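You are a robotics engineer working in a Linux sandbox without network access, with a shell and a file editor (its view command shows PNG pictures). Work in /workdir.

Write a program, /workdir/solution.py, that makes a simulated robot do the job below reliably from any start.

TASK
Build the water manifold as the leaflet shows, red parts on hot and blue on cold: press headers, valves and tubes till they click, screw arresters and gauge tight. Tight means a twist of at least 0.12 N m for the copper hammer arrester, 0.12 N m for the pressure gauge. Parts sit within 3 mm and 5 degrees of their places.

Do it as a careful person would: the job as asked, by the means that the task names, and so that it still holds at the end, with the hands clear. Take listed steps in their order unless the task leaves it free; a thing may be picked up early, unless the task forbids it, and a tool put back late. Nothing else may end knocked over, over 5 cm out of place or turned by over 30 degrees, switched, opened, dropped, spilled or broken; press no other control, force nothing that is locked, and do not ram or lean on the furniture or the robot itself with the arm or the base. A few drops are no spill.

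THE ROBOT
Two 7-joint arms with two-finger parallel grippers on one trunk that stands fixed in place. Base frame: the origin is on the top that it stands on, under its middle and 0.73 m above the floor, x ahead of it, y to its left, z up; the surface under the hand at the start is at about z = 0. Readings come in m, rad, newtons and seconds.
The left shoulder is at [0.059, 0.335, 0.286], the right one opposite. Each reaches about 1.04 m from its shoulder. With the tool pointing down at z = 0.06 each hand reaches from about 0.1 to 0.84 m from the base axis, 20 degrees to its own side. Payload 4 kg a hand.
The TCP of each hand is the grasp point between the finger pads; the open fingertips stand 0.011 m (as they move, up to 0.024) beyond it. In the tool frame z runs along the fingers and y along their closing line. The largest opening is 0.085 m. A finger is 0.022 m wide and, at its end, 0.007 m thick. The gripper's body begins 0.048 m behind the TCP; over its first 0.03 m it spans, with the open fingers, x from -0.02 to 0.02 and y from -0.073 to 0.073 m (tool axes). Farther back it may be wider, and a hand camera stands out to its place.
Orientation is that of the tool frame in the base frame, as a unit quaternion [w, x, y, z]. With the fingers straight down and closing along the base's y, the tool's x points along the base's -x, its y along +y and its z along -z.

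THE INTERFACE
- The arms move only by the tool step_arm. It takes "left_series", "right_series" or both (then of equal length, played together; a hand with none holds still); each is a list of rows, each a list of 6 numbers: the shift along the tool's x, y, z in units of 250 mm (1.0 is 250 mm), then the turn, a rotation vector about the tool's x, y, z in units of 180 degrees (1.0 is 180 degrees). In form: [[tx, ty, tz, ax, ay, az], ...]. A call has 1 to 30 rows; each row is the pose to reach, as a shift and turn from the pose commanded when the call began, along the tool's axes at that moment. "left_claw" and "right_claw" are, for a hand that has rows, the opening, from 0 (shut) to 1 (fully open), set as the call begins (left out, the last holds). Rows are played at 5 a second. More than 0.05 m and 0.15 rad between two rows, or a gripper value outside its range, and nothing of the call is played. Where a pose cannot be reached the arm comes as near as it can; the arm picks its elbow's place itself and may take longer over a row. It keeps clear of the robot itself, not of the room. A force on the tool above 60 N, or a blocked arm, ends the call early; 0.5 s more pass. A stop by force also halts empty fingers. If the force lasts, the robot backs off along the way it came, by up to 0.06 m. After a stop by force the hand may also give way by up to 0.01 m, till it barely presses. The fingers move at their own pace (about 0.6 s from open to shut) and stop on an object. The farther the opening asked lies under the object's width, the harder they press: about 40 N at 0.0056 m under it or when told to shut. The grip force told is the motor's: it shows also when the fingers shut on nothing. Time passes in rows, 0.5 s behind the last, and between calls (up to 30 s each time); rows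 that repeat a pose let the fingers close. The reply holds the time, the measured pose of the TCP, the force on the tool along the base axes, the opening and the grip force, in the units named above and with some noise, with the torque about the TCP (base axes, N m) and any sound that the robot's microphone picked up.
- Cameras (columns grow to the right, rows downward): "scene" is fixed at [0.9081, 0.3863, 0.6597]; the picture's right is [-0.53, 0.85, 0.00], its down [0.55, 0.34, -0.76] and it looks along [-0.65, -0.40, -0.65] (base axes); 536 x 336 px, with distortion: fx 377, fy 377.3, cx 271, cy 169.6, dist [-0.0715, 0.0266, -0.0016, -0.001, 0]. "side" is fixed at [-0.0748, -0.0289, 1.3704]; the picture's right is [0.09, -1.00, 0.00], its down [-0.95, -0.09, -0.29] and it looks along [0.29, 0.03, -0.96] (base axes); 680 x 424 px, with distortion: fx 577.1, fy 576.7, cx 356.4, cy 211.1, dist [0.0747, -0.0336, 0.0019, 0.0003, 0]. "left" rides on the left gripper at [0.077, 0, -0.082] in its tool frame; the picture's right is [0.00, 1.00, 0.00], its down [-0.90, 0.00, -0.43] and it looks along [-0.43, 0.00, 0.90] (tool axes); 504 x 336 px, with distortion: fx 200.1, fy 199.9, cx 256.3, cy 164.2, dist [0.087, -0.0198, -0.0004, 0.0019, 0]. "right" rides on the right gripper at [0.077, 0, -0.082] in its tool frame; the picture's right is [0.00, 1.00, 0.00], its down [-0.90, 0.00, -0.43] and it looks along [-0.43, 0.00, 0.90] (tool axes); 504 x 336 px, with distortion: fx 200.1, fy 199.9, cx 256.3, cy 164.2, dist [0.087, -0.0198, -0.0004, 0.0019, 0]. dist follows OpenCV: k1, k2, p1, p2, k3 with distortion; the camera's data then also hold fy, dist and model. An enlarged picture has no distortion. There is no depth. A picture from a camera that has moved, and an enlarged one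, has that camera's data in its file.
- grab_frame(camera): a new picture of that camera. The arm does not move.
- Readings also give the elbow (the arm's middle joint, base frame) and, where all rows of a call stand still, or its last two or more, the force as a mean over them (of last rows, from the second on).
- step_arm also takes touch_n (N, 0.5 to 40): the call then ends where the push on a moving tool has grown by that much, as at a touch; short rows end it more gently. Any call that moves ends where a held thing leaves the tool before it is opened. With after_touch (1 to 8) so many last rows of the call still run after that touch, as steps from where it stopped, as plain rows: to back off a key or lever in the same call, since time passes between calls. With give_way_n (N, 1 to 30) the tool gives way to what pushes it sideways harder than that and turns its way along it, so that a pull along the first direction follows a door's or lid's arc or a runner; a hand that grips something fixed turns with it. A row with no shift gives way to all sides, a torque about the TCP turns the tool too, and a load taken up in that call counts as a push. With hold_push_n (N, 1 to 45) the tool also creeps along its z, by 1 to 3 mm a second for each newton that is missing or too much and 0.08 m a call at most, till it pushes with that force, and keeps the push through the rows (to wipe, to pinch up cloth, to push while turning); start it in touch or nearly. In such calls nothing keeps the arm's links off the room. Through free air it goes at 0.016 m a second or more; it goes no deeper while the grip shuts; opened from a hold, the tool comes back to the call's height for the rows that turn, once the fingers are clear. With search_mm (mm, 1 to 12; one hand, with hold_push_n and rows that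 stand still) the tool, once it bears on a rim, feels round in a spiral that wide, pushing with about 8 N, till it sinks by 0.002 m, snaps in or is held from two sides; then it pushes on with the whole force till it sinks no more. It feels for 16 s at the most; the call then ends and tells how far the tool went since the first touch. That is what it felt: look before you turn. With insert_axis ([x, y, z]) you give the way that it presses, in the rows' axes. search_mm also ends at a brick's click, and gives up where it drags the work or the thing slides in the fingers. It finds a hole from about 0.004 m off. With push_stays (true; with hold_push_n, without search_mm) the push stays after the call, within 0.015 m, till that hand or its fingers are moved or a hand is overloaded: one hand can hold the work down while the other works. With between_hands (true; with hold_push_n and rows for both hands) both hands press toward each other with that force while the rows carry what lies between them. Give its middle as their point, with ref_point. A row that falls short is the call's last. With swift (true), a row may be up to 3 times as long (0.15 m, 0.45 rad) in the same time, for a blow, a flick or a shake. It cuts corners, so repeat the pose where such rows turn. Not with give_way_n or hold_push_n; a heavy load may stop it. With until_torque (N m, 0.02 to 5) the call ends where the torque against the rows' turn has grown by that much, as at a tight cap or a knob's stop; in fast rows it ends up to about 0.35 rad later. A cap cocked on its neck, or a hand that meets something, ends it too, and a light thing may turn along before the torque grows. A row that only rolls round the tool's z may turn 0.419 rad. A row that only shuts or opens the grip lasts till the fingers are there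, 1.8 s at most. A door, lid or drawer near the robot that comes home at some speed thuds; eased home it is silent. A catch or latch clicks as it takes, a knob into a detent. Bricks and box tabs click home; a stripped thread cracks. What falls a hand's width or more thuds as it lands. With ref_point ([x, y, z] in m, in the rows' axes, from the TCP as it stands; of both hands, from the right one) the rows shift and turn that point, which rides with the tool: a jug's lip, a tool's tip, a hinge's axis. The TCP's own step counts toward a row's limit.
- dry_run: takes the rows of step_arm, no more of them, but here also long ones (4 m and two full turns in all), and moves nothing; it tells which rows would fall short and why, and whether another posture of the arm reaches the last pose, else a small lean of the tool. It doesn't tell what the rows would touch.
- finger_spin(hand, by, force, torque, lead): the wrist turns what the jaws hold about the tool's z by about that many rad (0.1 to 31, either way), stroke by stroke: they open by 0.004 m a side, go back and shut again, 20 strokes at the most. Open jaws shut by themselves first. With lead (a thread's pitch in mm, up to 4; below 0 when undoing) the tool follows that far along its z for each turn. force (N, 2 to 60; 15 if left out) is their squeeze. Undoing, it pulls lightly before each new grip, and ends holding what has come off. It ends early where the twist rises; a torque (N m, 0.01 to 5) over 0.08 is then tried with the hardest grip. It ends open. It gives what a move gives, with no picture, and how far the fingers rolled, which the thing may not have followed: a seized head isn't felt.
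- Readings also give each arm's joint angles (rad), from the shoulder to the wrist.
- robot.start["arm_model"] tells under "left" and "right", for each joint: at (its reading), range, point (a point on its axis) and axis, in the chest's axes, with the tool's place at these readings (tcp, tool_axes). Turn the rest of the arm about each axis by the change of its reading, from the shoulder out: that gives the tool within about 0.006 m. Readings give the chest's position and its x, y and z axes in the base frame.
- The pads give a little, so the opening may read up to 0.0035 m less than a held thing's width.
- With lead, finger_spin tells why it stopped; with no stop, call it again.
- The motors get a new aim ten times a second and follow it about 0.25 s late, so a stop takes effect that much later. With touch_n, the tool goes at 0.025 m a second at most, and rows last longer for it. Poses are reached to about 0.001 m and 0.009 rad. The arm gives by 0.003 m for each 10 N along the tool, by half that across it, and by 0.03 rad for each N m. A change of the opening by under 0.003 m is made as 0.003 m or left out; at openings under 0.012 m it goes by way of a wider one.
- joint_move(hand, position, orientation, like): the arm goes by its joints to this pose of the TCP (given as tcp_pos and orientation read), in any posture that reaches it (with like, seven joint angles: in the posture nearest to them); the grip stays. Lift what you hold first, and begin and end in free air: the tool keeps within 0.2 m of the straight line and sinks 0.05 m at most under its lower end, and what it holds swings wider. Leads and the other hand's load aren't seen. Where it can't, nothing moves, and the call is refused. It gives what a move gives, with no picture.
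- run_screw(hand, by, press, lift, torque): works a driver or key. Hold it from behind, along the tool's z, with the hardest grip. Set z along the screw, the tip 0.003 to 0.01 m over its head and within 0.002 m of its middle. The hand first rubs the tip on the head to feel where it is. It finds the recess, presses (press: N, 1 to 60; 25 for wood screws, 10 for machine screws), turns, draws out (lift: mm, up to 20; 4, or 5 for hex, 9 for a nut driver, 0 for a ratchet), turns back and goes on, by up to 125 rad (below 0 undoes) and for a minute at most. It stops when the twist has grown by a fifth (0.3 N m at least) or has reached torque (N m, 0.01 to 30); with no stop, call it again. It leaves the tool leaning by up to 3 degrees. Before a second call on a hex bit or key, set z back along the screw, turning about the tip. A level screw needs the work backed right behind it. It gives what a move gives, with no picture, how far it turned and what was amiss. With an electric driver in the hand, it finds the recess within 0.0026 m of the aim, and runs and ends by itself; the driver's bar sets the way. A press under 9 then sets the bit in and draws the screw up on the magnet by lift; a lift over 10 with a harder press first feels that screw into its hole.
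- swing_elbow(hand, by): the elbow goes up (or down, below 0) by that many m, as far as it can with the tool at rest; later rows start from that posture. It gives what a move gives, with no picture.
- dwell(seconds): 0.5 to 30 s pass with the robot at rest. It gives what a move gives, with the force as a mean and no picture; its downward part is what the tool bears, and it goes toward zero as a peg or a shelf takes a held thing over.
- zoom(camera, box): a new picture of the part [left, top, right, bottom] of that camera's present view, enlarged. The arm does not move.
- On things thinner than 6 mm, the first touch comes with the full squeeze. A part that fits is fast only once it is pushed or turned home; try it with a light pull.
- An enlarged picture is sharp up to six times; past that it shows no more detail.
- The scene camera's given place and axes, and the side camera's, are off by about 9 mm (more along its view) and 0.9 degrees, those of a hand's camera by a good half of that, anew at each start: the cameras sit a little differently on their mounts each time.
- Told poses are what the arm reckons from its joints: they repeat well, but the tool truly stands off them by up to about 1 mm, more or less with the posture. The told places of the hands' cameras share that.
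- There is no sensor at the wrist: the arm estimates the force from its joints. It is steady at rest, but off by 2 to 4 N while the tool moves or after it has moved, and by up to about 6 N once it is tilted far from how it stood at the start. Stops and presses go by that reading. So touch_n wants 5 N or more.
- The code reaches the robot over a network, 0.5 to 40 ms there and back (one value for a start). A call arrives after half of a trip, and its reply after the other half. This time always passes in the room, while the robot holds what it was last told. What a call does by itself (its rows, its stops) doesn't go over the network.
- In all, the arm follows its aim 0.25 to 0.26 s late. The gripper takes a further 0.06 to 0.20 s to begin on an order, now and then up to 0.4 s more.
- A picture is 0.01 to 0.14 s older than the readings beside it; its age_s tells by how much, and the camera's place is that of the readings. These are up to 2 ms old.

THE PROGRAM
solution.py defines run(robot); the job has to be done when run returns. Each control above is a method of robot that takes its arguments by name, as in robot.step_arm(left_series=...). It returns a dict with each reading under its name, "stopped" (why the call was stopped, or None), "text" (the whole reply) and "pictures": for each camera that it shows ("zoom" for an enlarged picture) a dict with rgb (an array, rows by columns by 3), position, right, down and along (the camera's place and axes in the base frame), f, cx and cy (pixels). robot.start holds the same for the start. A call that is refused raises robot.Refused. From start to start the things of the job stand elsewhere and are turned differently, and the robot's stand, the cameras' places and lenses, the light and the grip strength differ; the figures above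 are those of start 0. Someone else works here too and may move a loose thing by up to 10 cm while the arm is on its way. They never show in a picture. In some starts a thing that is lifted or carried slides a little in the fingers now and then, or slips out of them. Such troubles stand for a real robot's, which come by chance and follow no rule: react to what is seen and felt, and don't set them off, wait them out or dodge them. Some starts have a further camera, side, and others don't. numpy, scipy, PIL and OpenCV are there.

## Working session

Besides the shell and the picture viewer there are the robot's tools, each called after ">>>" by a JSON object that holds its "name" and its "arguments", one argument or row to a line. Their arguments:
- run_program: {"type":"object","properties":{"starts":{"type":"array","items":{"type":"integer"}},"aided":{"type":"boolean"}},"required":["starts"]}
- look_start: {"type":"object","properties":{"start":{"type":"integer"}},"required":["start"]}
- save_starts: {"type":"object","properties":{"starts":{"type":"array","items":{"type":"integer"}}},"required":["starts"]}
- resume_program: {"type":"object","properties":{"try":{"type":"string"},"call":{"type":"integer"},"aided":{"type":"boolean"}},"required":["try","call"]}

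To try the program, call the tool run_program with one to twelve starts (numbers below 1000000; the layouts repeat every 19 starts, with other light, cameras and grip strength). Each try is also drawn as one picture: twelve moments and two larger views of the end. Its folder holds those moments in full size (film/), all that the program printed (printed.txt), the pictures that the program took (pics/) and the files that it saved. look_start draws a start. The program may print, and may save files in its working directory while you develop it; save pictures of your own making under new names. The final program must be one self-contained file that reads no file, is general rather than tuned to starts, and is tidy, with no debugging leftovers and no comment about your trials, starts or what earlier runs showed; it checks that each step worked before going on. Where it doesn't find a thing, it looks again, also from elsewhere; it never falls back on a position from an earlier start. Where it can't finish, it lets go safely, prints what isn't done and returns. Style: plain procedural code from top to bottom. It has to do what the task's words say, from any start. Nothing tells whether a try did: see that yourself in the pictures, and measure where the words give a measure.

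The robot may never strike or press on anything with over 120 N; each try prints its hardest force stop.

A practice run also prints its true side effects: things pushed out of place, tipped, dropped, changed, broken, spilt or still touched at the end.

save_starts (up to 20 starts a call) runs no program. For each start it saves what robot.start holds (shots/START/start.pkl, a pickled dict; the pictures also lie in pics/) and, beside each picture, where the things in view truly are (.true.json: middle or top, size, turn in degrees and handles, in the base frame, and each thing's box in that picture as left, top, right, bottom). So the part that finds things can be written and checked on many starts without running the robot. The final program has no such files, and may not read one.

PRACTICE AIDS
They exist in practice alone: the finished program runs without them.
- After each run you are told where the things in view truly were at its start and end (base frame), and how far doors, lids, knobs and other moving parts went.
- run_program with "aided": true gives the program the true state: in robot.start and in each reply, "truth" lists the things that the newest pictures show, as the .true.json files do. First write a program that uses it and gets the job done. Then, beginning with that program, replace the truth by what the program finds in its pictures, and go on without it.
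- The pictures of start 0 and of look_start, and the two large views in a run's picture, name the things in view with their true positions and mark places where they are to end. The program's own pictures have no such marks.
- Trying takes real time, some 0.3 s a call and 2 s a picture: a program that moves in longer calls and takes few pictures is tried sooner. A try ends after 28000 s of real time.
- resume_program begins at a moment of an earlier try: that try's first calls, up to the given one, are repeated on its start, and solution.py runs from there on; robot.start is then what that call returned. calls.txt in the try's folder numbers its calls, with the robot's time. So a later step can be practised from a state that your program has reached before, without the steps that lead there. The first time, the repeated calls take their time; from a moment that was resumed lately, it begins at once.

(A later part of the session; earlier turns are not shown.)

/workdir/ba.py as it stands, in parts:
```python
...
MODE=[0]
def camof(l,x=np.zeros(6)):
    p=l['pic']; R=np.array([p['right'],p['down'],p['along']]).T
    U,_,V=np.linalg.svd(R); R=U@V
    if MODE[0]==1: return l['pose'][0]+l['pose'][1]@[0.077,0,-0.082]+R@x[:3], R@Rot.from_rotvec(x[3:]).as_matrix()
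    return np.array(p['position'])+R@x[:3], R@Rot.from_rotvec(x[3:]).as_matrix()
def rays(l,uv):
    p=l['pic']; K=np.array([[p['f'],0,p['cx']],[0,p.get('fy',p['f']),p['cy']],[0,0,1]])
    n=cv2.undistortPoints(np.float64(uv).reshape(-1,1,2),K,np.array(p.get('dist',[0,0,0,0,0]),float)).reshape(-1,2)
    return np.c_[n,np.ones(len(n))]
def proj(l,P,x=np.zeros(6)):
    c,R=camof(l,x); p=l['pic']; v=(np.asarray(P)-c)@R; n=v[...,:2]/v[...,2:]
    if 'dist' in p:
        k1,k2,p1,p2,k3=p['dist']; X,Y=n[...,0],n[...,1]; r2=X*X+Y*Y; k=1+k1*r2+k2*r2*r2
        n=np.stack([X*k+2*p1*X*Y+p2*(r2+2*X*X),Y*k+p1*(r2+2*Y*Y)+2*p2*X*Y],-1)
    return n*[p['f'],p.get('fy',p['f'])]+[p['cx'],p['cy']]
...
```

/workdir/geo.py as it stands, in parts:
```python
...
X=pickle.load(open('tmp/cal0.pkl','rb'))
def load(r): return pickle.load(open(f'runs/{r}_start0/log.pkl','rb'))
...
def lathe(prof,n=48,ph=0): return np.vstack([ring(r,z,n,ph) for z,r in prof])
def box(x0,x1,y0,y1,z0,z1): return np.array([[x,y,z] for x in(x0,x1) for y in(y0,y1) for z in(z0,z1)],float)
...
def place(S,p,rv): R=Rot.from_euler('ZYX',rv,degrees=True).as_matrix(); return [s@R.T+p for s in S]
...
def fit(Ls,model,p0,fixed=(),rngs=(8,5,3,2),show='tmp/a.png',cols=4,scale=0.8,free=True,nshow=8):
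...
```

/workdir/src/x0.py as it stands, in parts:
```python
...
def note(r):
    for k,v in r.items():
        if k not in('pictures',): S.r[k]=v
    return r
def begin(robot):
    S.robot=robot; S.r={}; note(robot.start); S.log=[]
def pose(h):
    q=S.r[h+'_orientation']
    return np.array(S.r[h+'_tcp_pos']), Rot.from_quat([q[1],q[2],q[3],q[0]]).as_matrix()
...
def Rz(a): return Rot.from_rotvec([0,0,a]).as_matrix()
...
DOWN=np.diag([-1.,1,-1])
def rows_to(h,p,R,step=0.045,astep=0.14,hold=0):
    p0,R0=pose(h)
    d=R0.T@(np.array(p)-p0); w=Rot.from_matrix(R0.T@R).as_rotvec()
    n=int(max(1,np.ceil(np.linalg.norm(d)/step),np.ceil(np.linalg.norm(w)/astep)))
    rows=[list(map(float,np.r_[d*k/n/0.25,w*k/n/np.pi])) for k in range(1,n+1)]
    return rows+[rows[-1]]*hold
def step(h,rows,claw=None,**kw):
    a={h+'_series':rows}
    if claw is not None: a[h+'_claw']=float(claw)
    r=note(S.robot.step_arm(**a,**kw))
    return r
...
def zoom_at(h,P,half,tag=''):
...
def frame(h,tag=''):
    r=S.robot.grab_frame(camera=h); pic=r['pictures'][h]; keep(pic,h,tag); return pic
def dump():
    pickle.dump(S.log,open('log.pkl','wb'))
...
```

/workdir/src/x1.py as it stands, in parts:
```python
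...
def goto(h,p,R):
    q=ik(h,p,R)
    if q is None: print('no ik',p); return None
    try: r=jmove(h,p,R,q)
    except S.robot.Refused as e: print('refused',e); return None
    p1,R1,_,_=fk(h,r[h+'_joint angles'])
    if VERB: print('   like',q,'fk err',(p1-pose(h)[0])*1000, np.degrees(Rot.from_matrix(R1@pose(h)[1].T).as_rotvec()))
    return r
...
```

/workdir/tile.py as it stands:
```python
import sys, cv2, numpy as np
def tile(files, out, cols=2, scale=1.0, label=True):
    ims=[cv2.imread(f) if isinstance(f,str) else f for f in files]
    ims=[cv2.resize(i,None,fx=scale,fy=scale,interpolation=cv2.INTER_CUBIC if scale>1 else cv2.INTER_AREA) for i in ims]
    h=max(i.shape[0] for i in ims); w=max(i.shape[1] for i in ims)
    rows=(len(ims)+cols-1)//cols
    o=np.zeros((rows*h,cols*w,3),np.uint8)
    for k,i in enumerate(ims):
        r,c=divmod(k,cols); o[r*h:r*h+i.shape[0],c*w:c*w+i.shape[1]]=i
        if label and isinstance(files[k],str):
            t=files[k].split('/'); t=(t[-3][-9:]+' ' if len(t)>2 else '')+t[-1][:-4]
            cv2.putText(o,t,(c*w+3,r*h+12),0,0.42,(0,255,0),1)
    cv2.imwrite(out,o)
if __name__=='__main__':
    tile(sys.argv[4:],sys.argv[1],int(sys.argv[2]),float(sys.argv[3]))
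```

View /workdir/tmp/b.png

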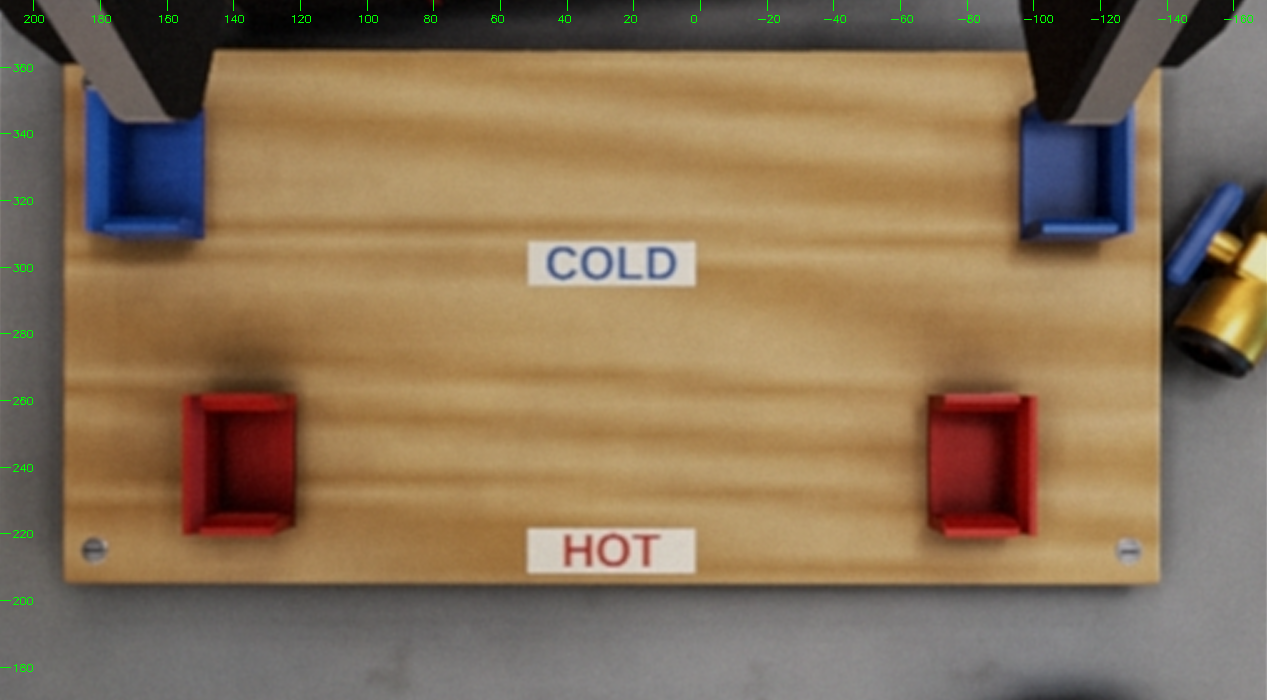

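View /workdir/tmp/a.png

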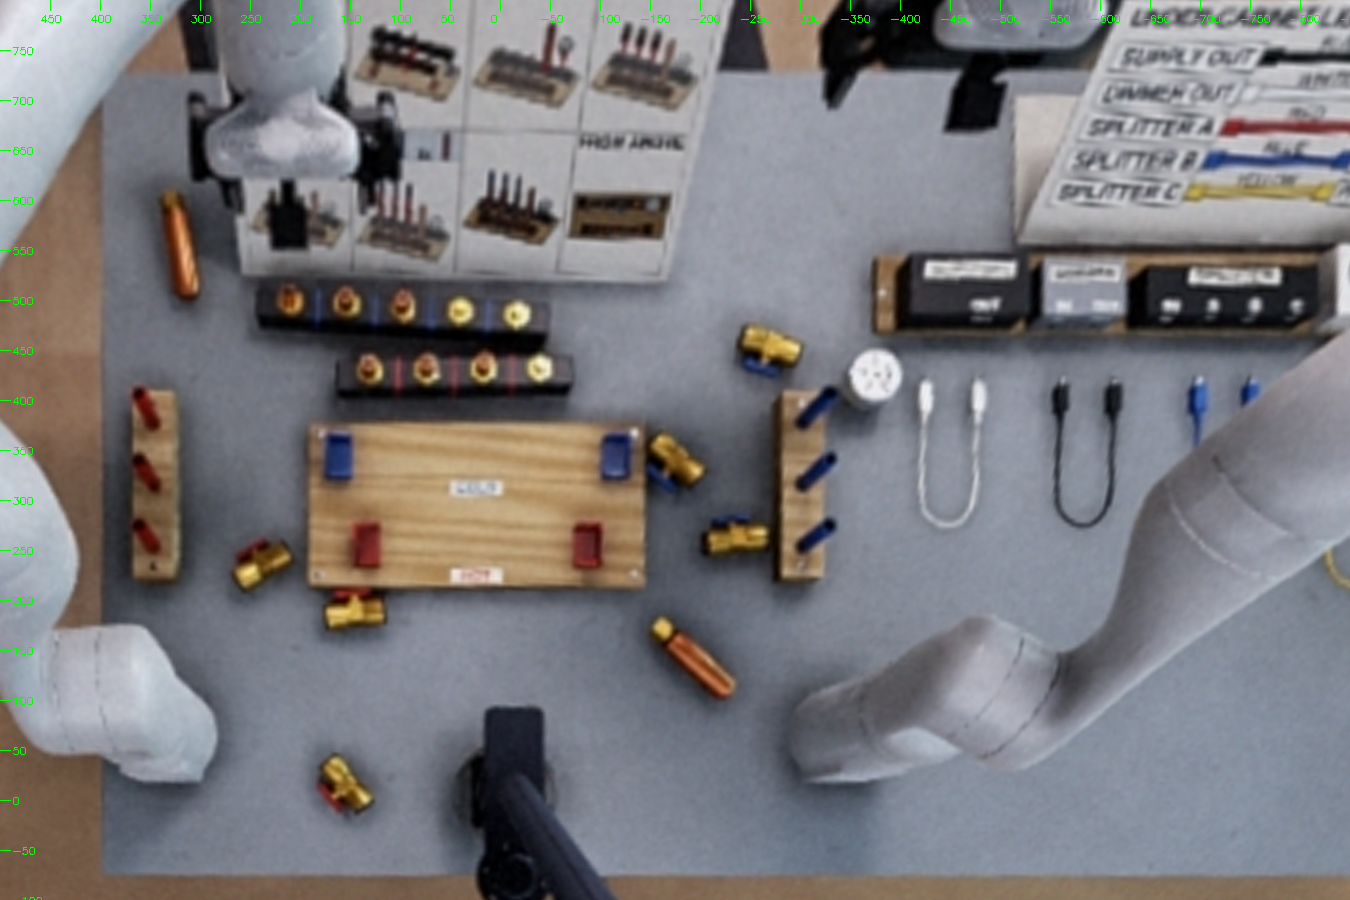

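```bash
cd /workdir; cat > tmp/t.py <<'EOF'
import sys; sys.path.insert(0,'.')
from geo import *
L=load('005'); L3=load('003'); L4=load('004')
def clip(p):
    S=[box(-p['W'],p['W'],-p['d'],p['e'],p['z0'],p['z0']+p['fl'])]
    for s in(1,-1):
        S.append(box(s*p['w'],s*(p['w']+p['t']),-p['d'],p['g'],p['z0'],p['z1']))
        S.append(np.array([[s*x,y,z] for y in(-p['d'],p['g']) for x,z in((p['w'],p['z1']),(p['w']+p['t'],p['z1']),(p['w']+p['f'],p['z2']),(p['w']+p['t']+p['f'],p['z2']-1))]))
    S.append(box(-p['W'],p['W'],0,p['e'],p['z0'],p['z1']))
    S.append(np.array([[x,y,z] for x in(-p['W'],p['W']) for y,z in((0,p['z1']),(p['e'],p['z1']),(p['f'],p['z2']),(p['e']+p['f'],p['z2']-1))]))
    return place(S,[p['x'],p['y'],0],[180,0,0])+[lathe([(p['z0'],p['sr']),(p['z0']+0.5,p['sr'])])+[p['sx'],p['sy'],0]]
Ls=[l for l in L if l['tag']=='cr']
p=dict(x=330,y=-117,W=20,d=21,e=4,z0=15,fl=2,w=15.5,t=4,g=0,z1=31,z2=37,f=2.5,sr=4,sx=355,sy=-128)
fit(Ls,clip,p,rngs=(10,8,6,4,3,2),cols=3,scale=1,nshow=6)
EOF
time python3 tmp/t.py
```

```text
med 0.18 1674 {'x': 328.42, 'y': -115.65, 'W': 20.53, 'd': 20.18, 'e': 5.21, 'z0': 15.27, 'fl': 15.92, 'w': 17.39, 't': 2.53, 'g': 0.71, 'z1': 33.81, 'z2': 34.88, 'f': 0.65, 'sr': 3.82, 'sx': 354.76, 'sy': -128.09} D 1.07
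real	0m3.269s
user	0m5.622s
sys	0m0.121s
```

View /workdir/tmp/a.png

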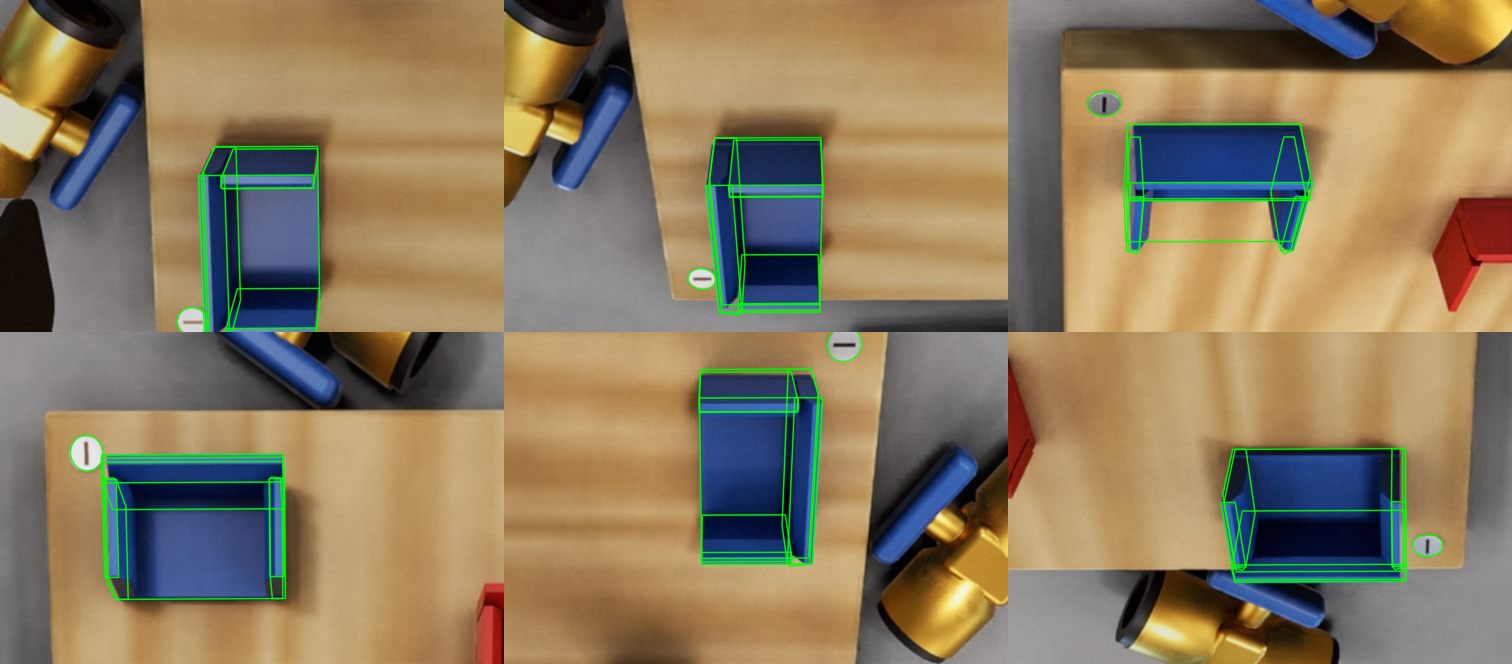

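```bash
cd /workdir; cat > tmp/t.py <<'EOF'
import sys; sys.path.insert(0,'.')
from geo import *
L=load('005'); L3=load('003'); L4=load('004')
def clip(p):
    S=[box(-p['W'],p['W'],-p['d'],p['e'],p['z0'],p['z0']+p['fl'])]
    for s in(1,-1):
        S.append(np.array([[s*x,y,z] for y in(-p['d'],p['g']) for x,z in((p['w'],p['z0']),(p['W'],p['z0']),(p['W2'],p['z3']),(p['wt'],p['z2']),(p['w'],p['z1']))]))
    S.append(np.array([[x,y,z] for x in(-p['We'],p['We']) for y,z in((0,p['z0']),(p['e'],p['z0']),(p['e2'],p['z3']),(p['et'],p['z2']),(0,p['z1']))]))
    return S
def mk(row,s):
    def f(p):
        o=np.array([p['x']+45*row,p['y']+s*(143.5 if row>0 else 116),0])
        return place(clip(p),o,[0 if s>0 else 180,0,0])+[lathe([(p['z0'],p['sr']),(p['z0']+0.5,p['sr'])])+[p['x']+row*p['sx'],p['y']+s*p['sy'],0]]
    return f
for tag,row,s in(('cr',1,-1),('cl',1,1),('hr',-1,-1),('hl',-1,1)):
    Ls=[l for l in L if l['tag']==tag]
    p=dict(x=284,y=27,W=20.2,W2=20.5,We=20.3,d=21,e=4.5,e2=4.8,et=2.5,z0=15,fl=3,w=15.5,wt=18,g=0,z1=29,z2=35,z3=34,sr=3.8,sx=70,sy=155)
    fit(Ls,mk(row,s),p,fixed=('z0','fl','sr','sx','sy'),rngs=(6,4,3,2,2),cols=3,scale=1,nshow=6)
EOF
time python3 tmp/t.py
```

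```text
med 0.04 1604 {'x': 283.0, 'y': 26.1, 'W': 19.71, 'W2': 19.89, 'We': 19.85, 'd': 21.94, 'e': 3.47, 'e2': 4.25, 'et': 1.43, 'z0': 15.0, 'fl': 3.0, 'w': 14.9, 'wt': 17.61, 'g': -0.68, 'z1': 26.49, 'z2': 33.46, 'z3': 33.92, 'sr': 3.8, 'sx': 70.0, 'sy': 155.0} D 1.57
med 0.02 1396 {'x': 283.15, 'y': 27.72, 'W': 19.92, 'W2': 20.0, 'We': 19.91, 'd': 22.15, 'e': 3.69, 'e2': 4.16, 'et': 2.24, 'z0': 15.0, 'fl': 3.0, 'w': 15.58, 'wt': 18.13, 'g': -0.92, 'z1': 30.43, 'z2': 33.99, 'z3': 33.81, 'sr': 3.8, 'sx': 70.0, 'sy': 155.0} D 1.23
med 0.33 1416 {'x': 284.59, 'y': 26.68, 'W': 20.12, 'W2': 18.63, 'We': 19.24, 'd': 21.54, 'e': 4.6, 'e2': 4.85, 'et': 0.87, 'z0': 15.0, 'fl': 3.0, 'w': 16.09, 'wt': 16.05, 'g': -0.09, 'z1': 23.92, 'z2': 33.27, 'z3': 33.28, 'sr': 3.8, 'sx': 70.0, 'sy': 155.0} D 1.18
med 0.11 887 {'x': 284.45, 'y': 27.33, 'W': 17.89, 'W2': 15.64, 'We': 21.21, 'd': 21.55, 'e': 4.76, 'e2': 4.83, 'et': 4.73, 'z0': 15.0, 'fl': 3.0, 'w': 14.89, 'wt': 23.25, 'g': 0.28, 'z1': 25.01, 'z2': 33.88, 'z3': 28.38, 'sr': 3.8, 'sx': 70.0, 'sy': 155.0} D 1.97
real	0m6.674s
user	0m9.973s
sys	0m0.129s
```

View /workdir/tmp/a.png

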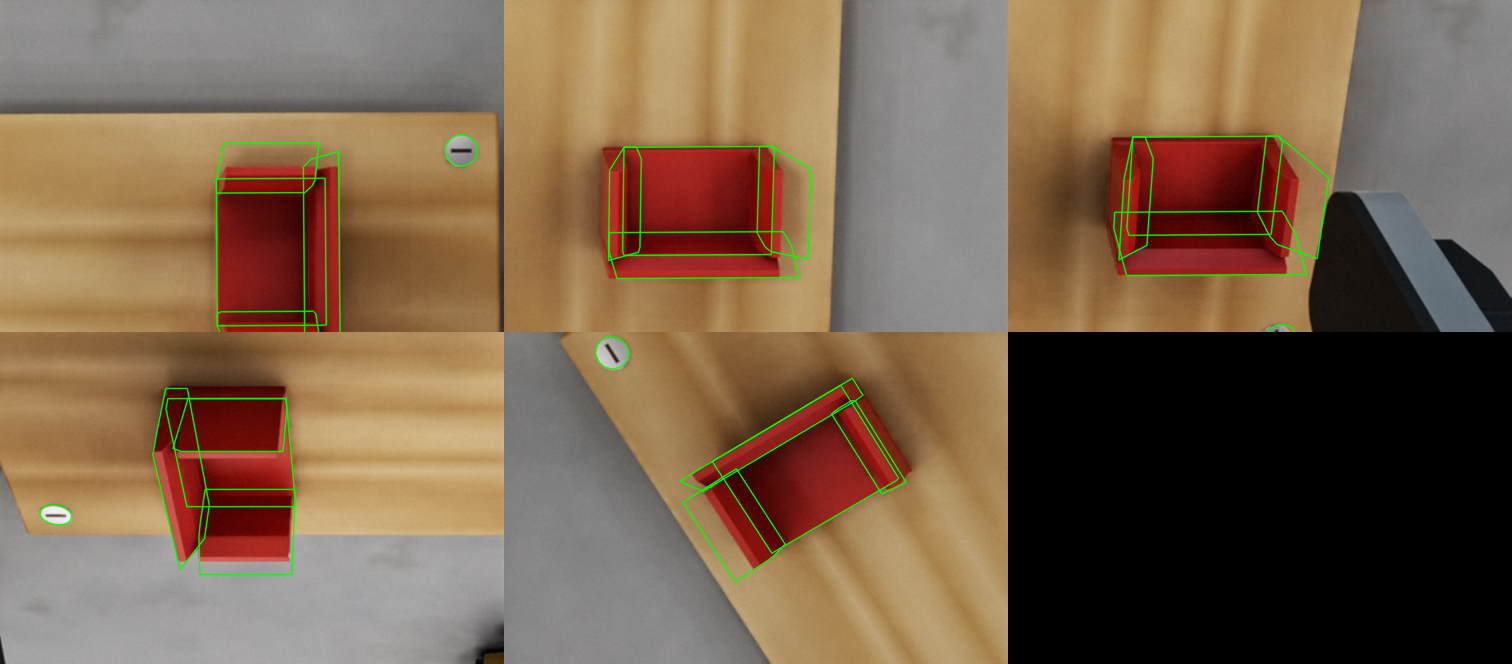

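```bash
cd /workdir; cat > tmp/t.py <<'EOF'
import sys; sys.path.insert(0,'.')
from geo import *
L=load('005'); L3=load('003'); L4=load('004')
def clip(p):
    S=[box(-p['W'],p['W'],-p['d'],p['e'],p['z0'],p['z0']+p['fl'])]
    for s in(1,-1):
        S.append(np.array([[s*x,y,z] for y in(-p['d'],p['g']) for x,z in((p['w'],p['z0']),(p['W'],p['z0']),(p['W'],p['z2']),(p['wt'],p['z2']),(p['w'],p['z1']))]))
    S.append(np.array([[x,y,z] for x in(-p['W'],p['W']) for y,z in((0,p['z0']),(p['e'],p['z0']),(p['e'],p['z2']),(p['et'],p['z2']),(0,p['z1']))]))
    return S
def f(p):
    S=[]
    for row in(1,-1):
      for s in(1,-1):
        o=np.array([p['x']+p['row']*row,p['y']+s*(143.5 if row>0 else 116),0])
        S+=place(clip(p),o,[0 if s>0 else 180,0,0])+[lathe([(p['z0'],p['sr']),(p['z0']+0.5,p['sr'])],24)+[p['x']+row*p['sx'],p['y']+s*p['sy'],0]]
    return S
Ls=[l for l in L if l['tag'] in('cr','cl','hr','hl')]
p=dict(x=285,y=27,row=42.5,W=20,d=21.5,e=4.5,et=2.5,z0=15,fl=3,w=15.5,wt=18,g=0,z1=29,z2=34,sr=3.8,sx=70,sy=155)
fit(Ls,f,p,fixed=('fl',),rngs=(5,3,2),cols=4,scale=0.8,nshow=8,show='tmp/b.png')
def tri(obs):
    A=np.zeros((3,3)); b=np.zeros(3)
    for l,uv in obs:
        c,R=camof(l,X[l['hand']]); d=R@rays(l,[uv])[0]; d/=np.linalg.norm(d); M=np.eye(3)-np.outer(d,d); A+=M; b+=M@c
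    return np.linalg.solve(A,b)
tile([L[i]['pic']['rgb'][:,:,::-1] for i in(59,60,65,67)],'tmp/a.png',2,1.5)
def rack(p): return [box(300-p['l'],300+p['l'],p['y']-p['w'],p['y']+p['w'],0,p['h'])]+[lathe([(p['h'],p['r']),(p['top'],p['r'])])+[x,p['y'],0] for x in(240,300,360)]
fit([L[66],L[68],L[65]],rack,dict(l=92,y=-288,w=20,h=30,r=8,top=96),rngs=(6,4,3,2),cols=3,scale=1,show='tmp/c.png')
EOF
time python3 tmp/t.py; python3 tile.py tmp/b.png 1 1 tmp/b.png tmp/c.png
```

```text
med 0.11 7026 {'x': 285.05, 'y': 26.74, 'row': 42.95, 'W': 19.86, 'd': 21.74, 'e': 4.41, 'et': 2.38, 'z0': 15.67, 'fl': 3.0, 'w': 15.52, 'wt': 17.89, 'g': -0.5, 'z1': 29.64, 'z2': 34.32, 'sr': 3.83, 'sx': 69.88, 'sy': 154.44} D 1.7
med 0.38 534 {'l': 90.74, 'y': -286.66, 'w': 19.82, 'h': 25.87, 'r': 7.71, 'top': 89.2} D 0.74
real	0m18.309s
user	0m19.319s
sys	0m0.129s
```

View /workdir/tmp/b.png

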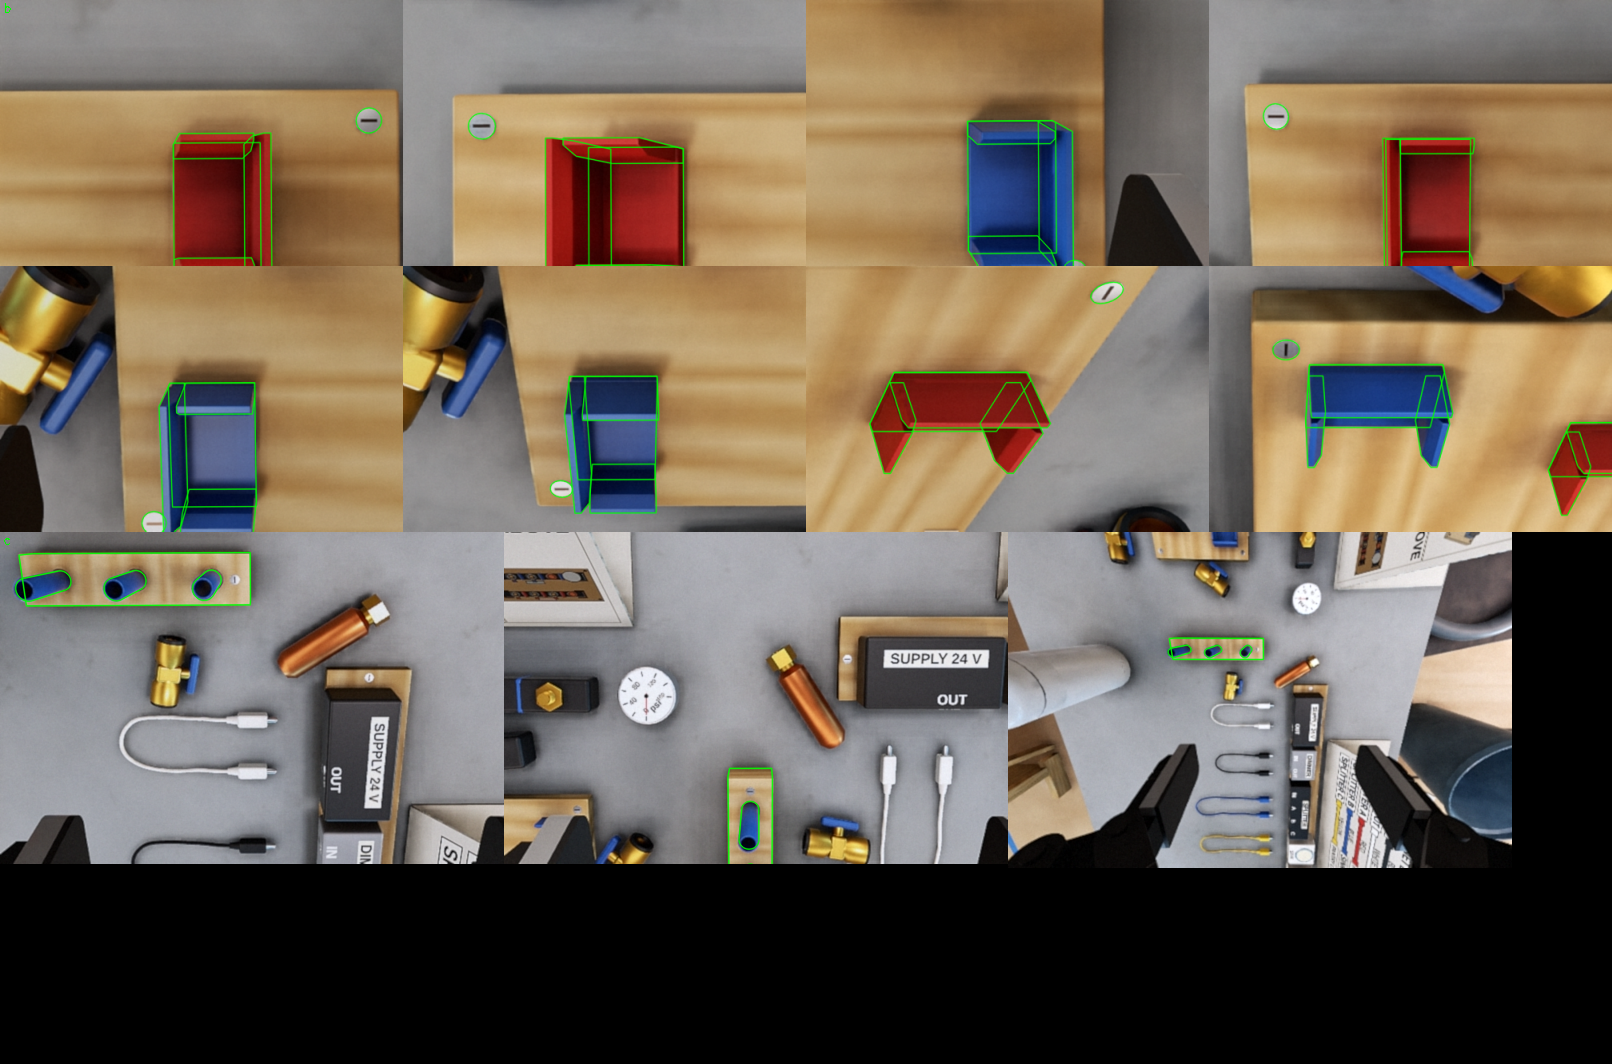

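View /workdir/tmp/a.png

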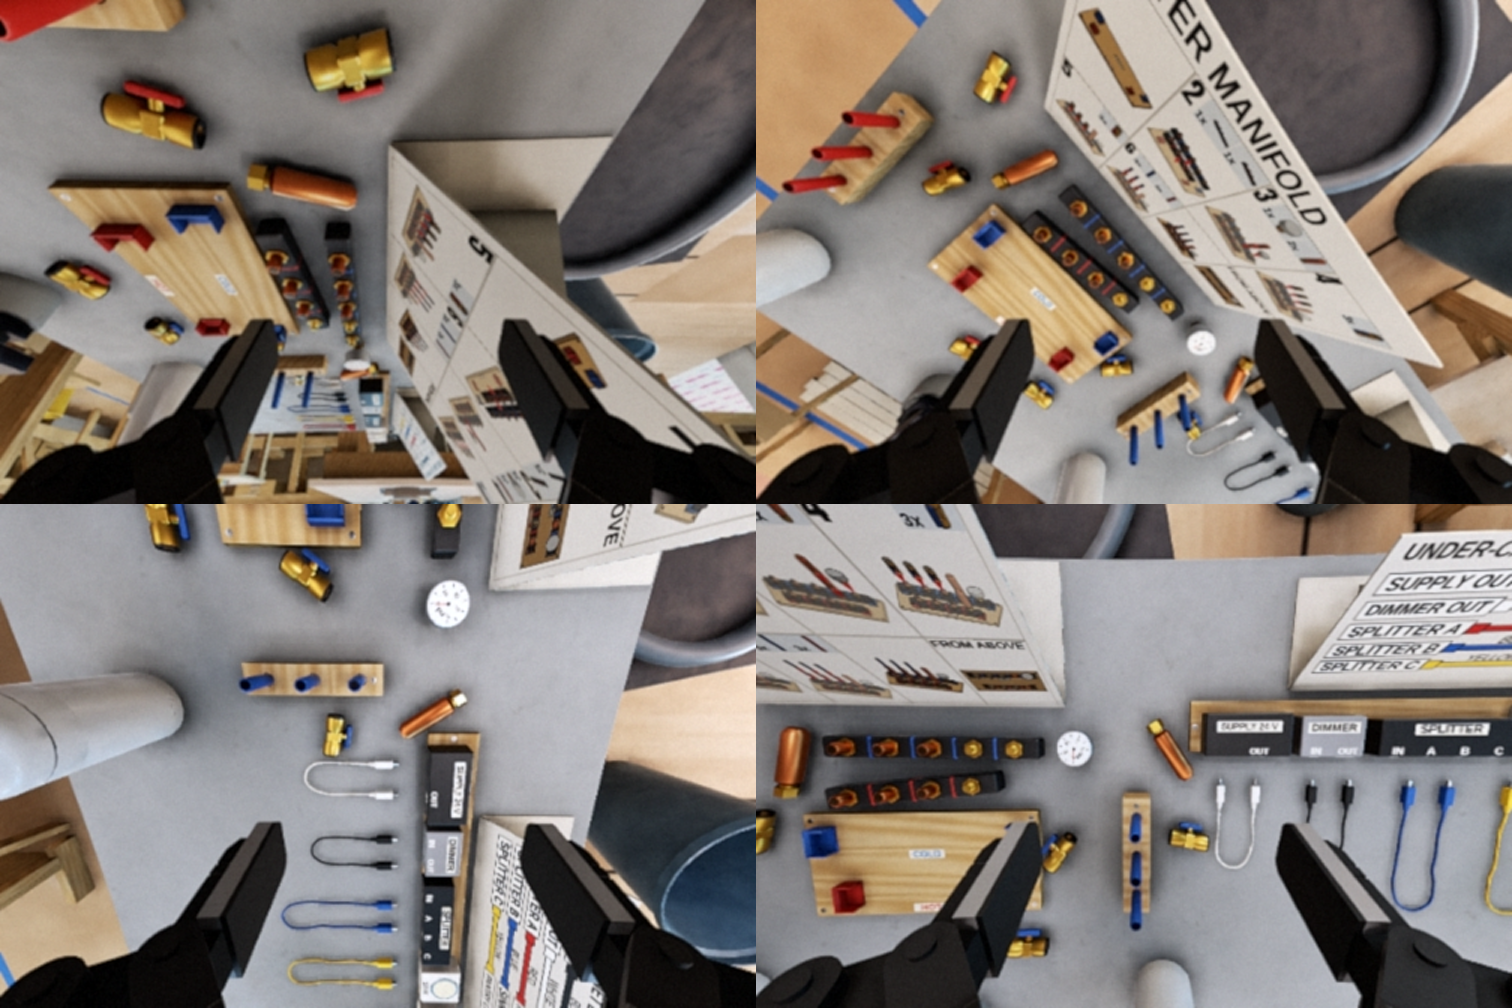

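```bash
cd /workdir; cat > tmp/t.py <<'EOF'
import sys,json; sys.path.insert(0,'.')
from geo import *
L=load('005'); L4=load('004')
def ray(l,uv):
    if l['hand']=='side': MODE[0]=0; c,R=camof(l); MODE[0]=1
    else: c,R=camof(l,X[l['hand']])
    d=R@rays(l,[uv])[0]; return c,d/np.linalg.norm(d)
def tri(*obs):
    A=np.zeros((3,3)); b=np.zeros(3)
    for l,uv in obs:
        c,d=ray(l,uv); M=np.eye(3)-np.outer(d,d); A+=M; b+=M@c
    return np.linalg.solve(A,b)
def on(l,uv,z=0): c,d=ray(l,uv); return c+d*(z-c[2])/d[2]
def T(x,y): return L[[59,60,65,67][(x>756)+2*(y>504)]],((x%756)/1.5,(y%504)/1.5)
sd=dict(hand='side',pic=json.load(open('runs/002_start0/pics/001_zoom.json')))
print('bot+',tri(T(388,143),T(1045,104)),'back',on(*T(612,137)))
print('bot-',tri(T(1064,707),T(491,589)))
print('top-',tri(T(1441,365),(sd,(638,74))), 'top+',on(sd,(39,28),0.22))
print('supply',on(*T(1192,701),0.012),on(*T(1190,750),0.012),tri(T(1192,701),T(479,734)),tri(T(1207,713),T(472,753)),tri(T(1207,752),T(428,753)))
print('leaf2',tri(T(1290,688),T(481,816)), 'cable',on(*T(1220,780)),on(*T(1217,810)),on(*T(1232,868)),'table',on(*T(1150,560)),on(*T(690,10)))
ims=[]
for l in [l for l in L4 if l['tag']=='grip'][:4]:
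    p,R=l['other']; c,_=camof(l); ax=0 if abs(R[0,0])>0.7 else 1
    U,V=np.meshgrid(np.arange(-0.12,0.12,0.0005),np.arange(-0.18,0.04,0.0005))
    uv=proj(l,p+U[...,None]*R[:,ax]+V[...,None]*R[:,2],X['right']).astype(np.float32)
    o=cv2.remap(l['pic']['rgb'],uv[...,0],uv[...,1],cv2.INTER_CUBIC)[:,:,::-1]; o=(255*(o/255.)**0.6).astype(np.uint8).copy()
    for k in range(0,480,40): cv2.line(o,(k,0),(k,440),(0,255,0) if k==240 else (0,160,0),1); cv2.putText(o,str(k//2-120),(k+1,10),0,0.33,(0,0,255),1)
    for k in range(0,440,40): cv2.line(o,(0,k),(480,k),(0,255,0) if k==360 else (0,160,0),1); cv2.putText(o,str(k//2-180),(1,k-2),0,0.33,(0,0,255),1)
    ims.append(o); print(l['ow'])
tile(ims,'tmp/a.png',2,1.4)
EOF
time python3 tmp/t.py
```

```text
bot+ [0.5246 0.2383 0.0073] back [0.7179 0.2342 0.    ]
bot- [ 0.5222 -0.184   0.0198]
top- [ 0.6743 -0.1783  0.2663] top+ [0.7061 0.2539 0.22  ]
supply [ 0.5306 -0.368   0.012 ] [ 0.4586 -0.367   0.012 ] [ 0.5308 -0.3682  0.0092] [ 0.5138 -0.3847  0.0422] [ 0.4567 -0.3911  0.0222]
leaf2 [ 0.5479 -0.5076  0.0041] cable [ 0.4097 -0.4162  0.    ] [ 0.3614 -0.4131  0.    ] [ 0.2655 -0.4392  0.    ] table [ 0.7189 -0.3062  0.    ] [0.7151 0.3208 0.    ]
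0.0851
0.0851
0.0388
0.0
real	0m0.560s
user	0m0.631s
sys	0m0.126s
```

View /workdir/tmp/a.png

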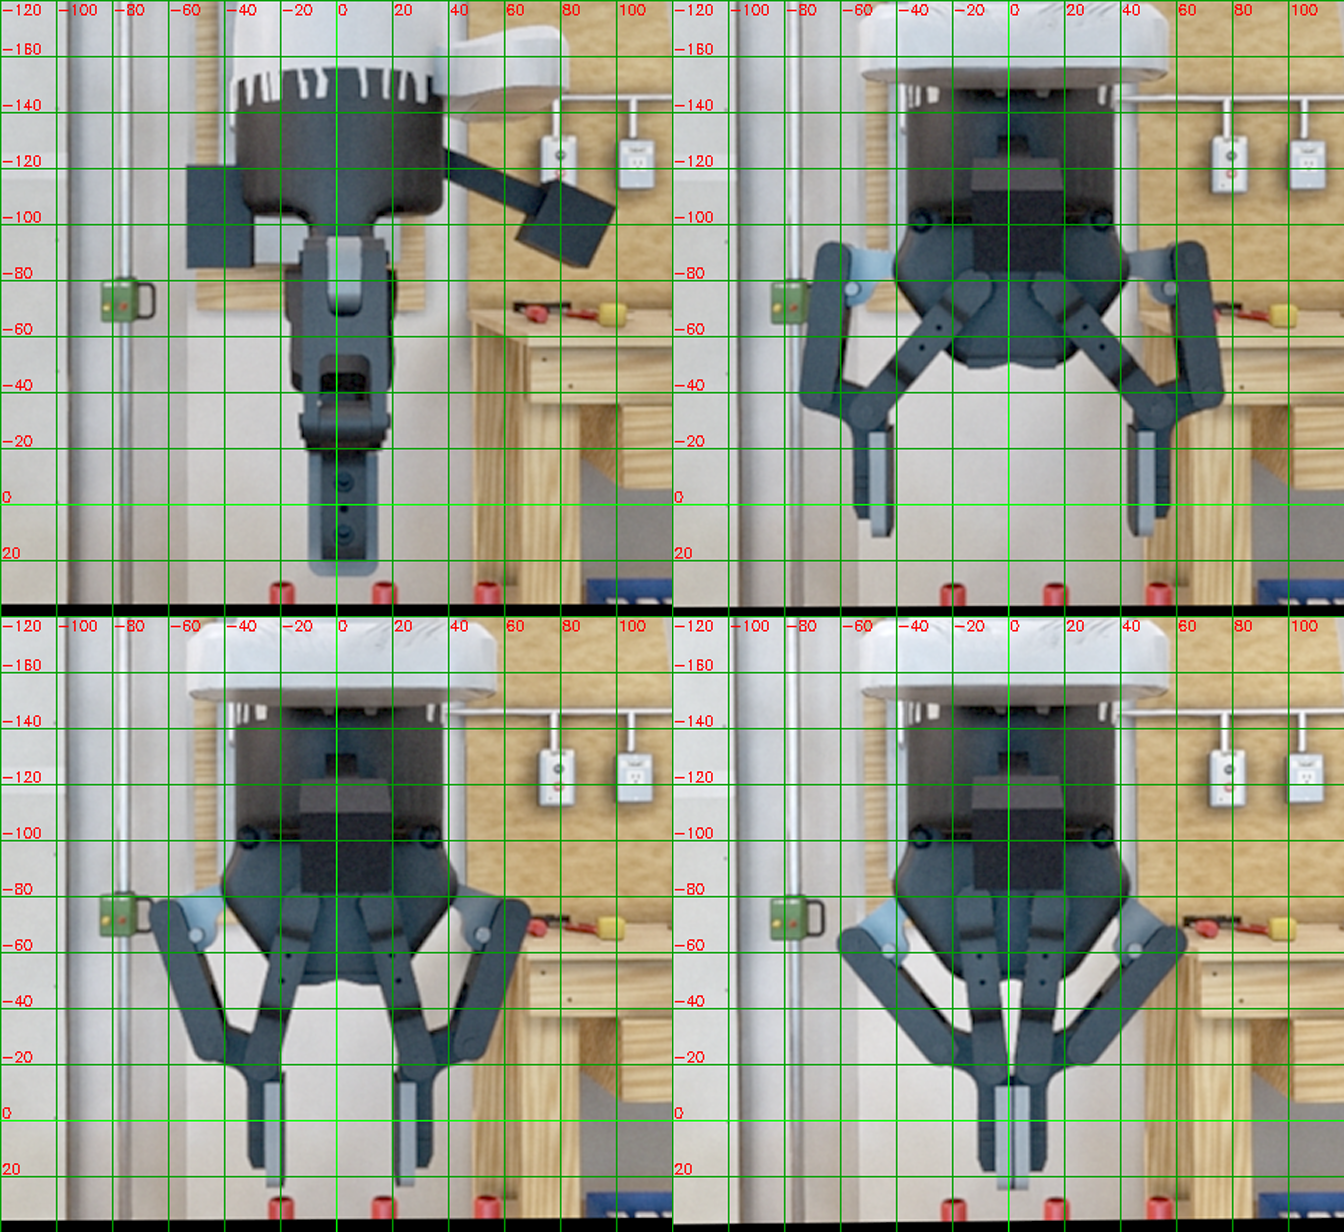

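```bash
cd /workdir
cat > src/x2.py <<'EOF'
def tip(w): return (-32.4+np.sqrt(57.15**2-(w*500-4.7)**2))/1000
def short(r,h,tag=''):
    extra=[l for l in r['text'].split('\n') if not l.startswith(('left_','right_','chest','clock','left joints','right joints'))]
    print(tag,'t',r['clock'],np.array(r[h+'_tcp_pos'])*1000,'F',r[h+'_contact_force'],'M',r[h+'_moment'],'w',r[h+'_gripper_width'],r[h+'_finger_force'],'stop',r['stopped'],extra,[k for k in r if not k.startswith(('left','right','chest')) and k not in('clock','text','stopped','pictures','truth')])
    return r
def mv(h,p,R=None,claw=None,st=0.03,hold=1,tag='mv',**kw):
    if R is None: R=pose(h)[1]
    return short(step(h,rows_to(h,p,R,st,hold=hold),claw,**kw),h,tag)
def grip(h,w,n=4): return short(step(h,[[0]*6]*n,w/0.085),h,'grip')
def tru(name,near=None):
    T=S.robot.grab_frame(camera='side').get('truth',[])
    T=[t for t in T if name in t['name']]
    if near is not None: T=sorted(T,key=lambda t:np.linalg.norm(np.array(t['centre'])-near))[:1]
    for t in T: print('   TRUTH',t['name'],t['centre'],t['yaw'],t['tilt'],t['foot_top_z'])
    return T
def rad(d): return np.radians(d)
EOF
cat > exp/e4.py <<'EOF'
def run(robot):
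    begin(robot)
    goto('left',[0.45,0.45,0.3],Rz(1.0)@DOWN)
    h='right'
    for name,c,yaw,x in(('cold',[0.464,-0.006],-91,0.328),('hot',[0.4026,0.028],-85,0.242)):
        R=Rz(rad(yaw+180))@DOWN; z=0.014+tip(0.03)
        goto(h,c+[0.15],R); grip(h,0.04)
        mv(h,c+[z],R); grip(h,0); mv(h,c+[0.1],R)
        zoom_at(h,c+[0.1],0.06); tru(name)
        R=Rz(rad(90))@DOWN
        mv(h,[x,0.027,0.1],R); mv(h,[x,0.027,z+0.037],R); mv(h,[x,0.027,z+0.037],R); frame(h)
        mv(h,[x,0.027,z+0.012],R,st=0.002,touch_n=6,tag='touch'); tru(name)
        for f in (10,20,30,45):
            short(step(h,[[0]*6]*8,hold_push_n=f),h,'push%d'%f)
        tru(name)
        grip(h,0.04); mv(h,[x,0.027,0.15],R); tru(name); frame(h)
    # gauge
    R=Rz(rad(180))@DOWN; c=[0.4657,-0.203]; z=0.031+tip(0.049)
    goto(h,c+[0.15],R); grip(h,0.062); mv(h,c+[z],R); grip(h,0); mv(h,c+[0.15],R); tru('gauge')
    c=[0.328,0.027-0.11]; mv(h,c+[0.15],R); mv(h,c+[z+0.07],R); mv(h,c+[z+0.07],R); zoom_at(h,c+[0.08],0.045)
    mv(h,c+[z+0.045],R,st=0.002,touch_n=6,tag='touch'); tru('gauge'); zoom_at(h,c+[0.08],0.045)
    short(step(h,[[0]*6]*8,hold_push_n=10),h,'push'); tru('gauge')
    for k in range(3):
        short(note(robot.finger_spin(hand=h,by=12,force=15,torque=0.2,lead=1.4)),h,'spin'); tru('gauge'); zoom_at(h,c+[0.08],0.045)
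    dump()
EOF
cat src/x0.py src/x1.py src/x2.py exp/e4.py > solution.py
```

```text
(no output)
```

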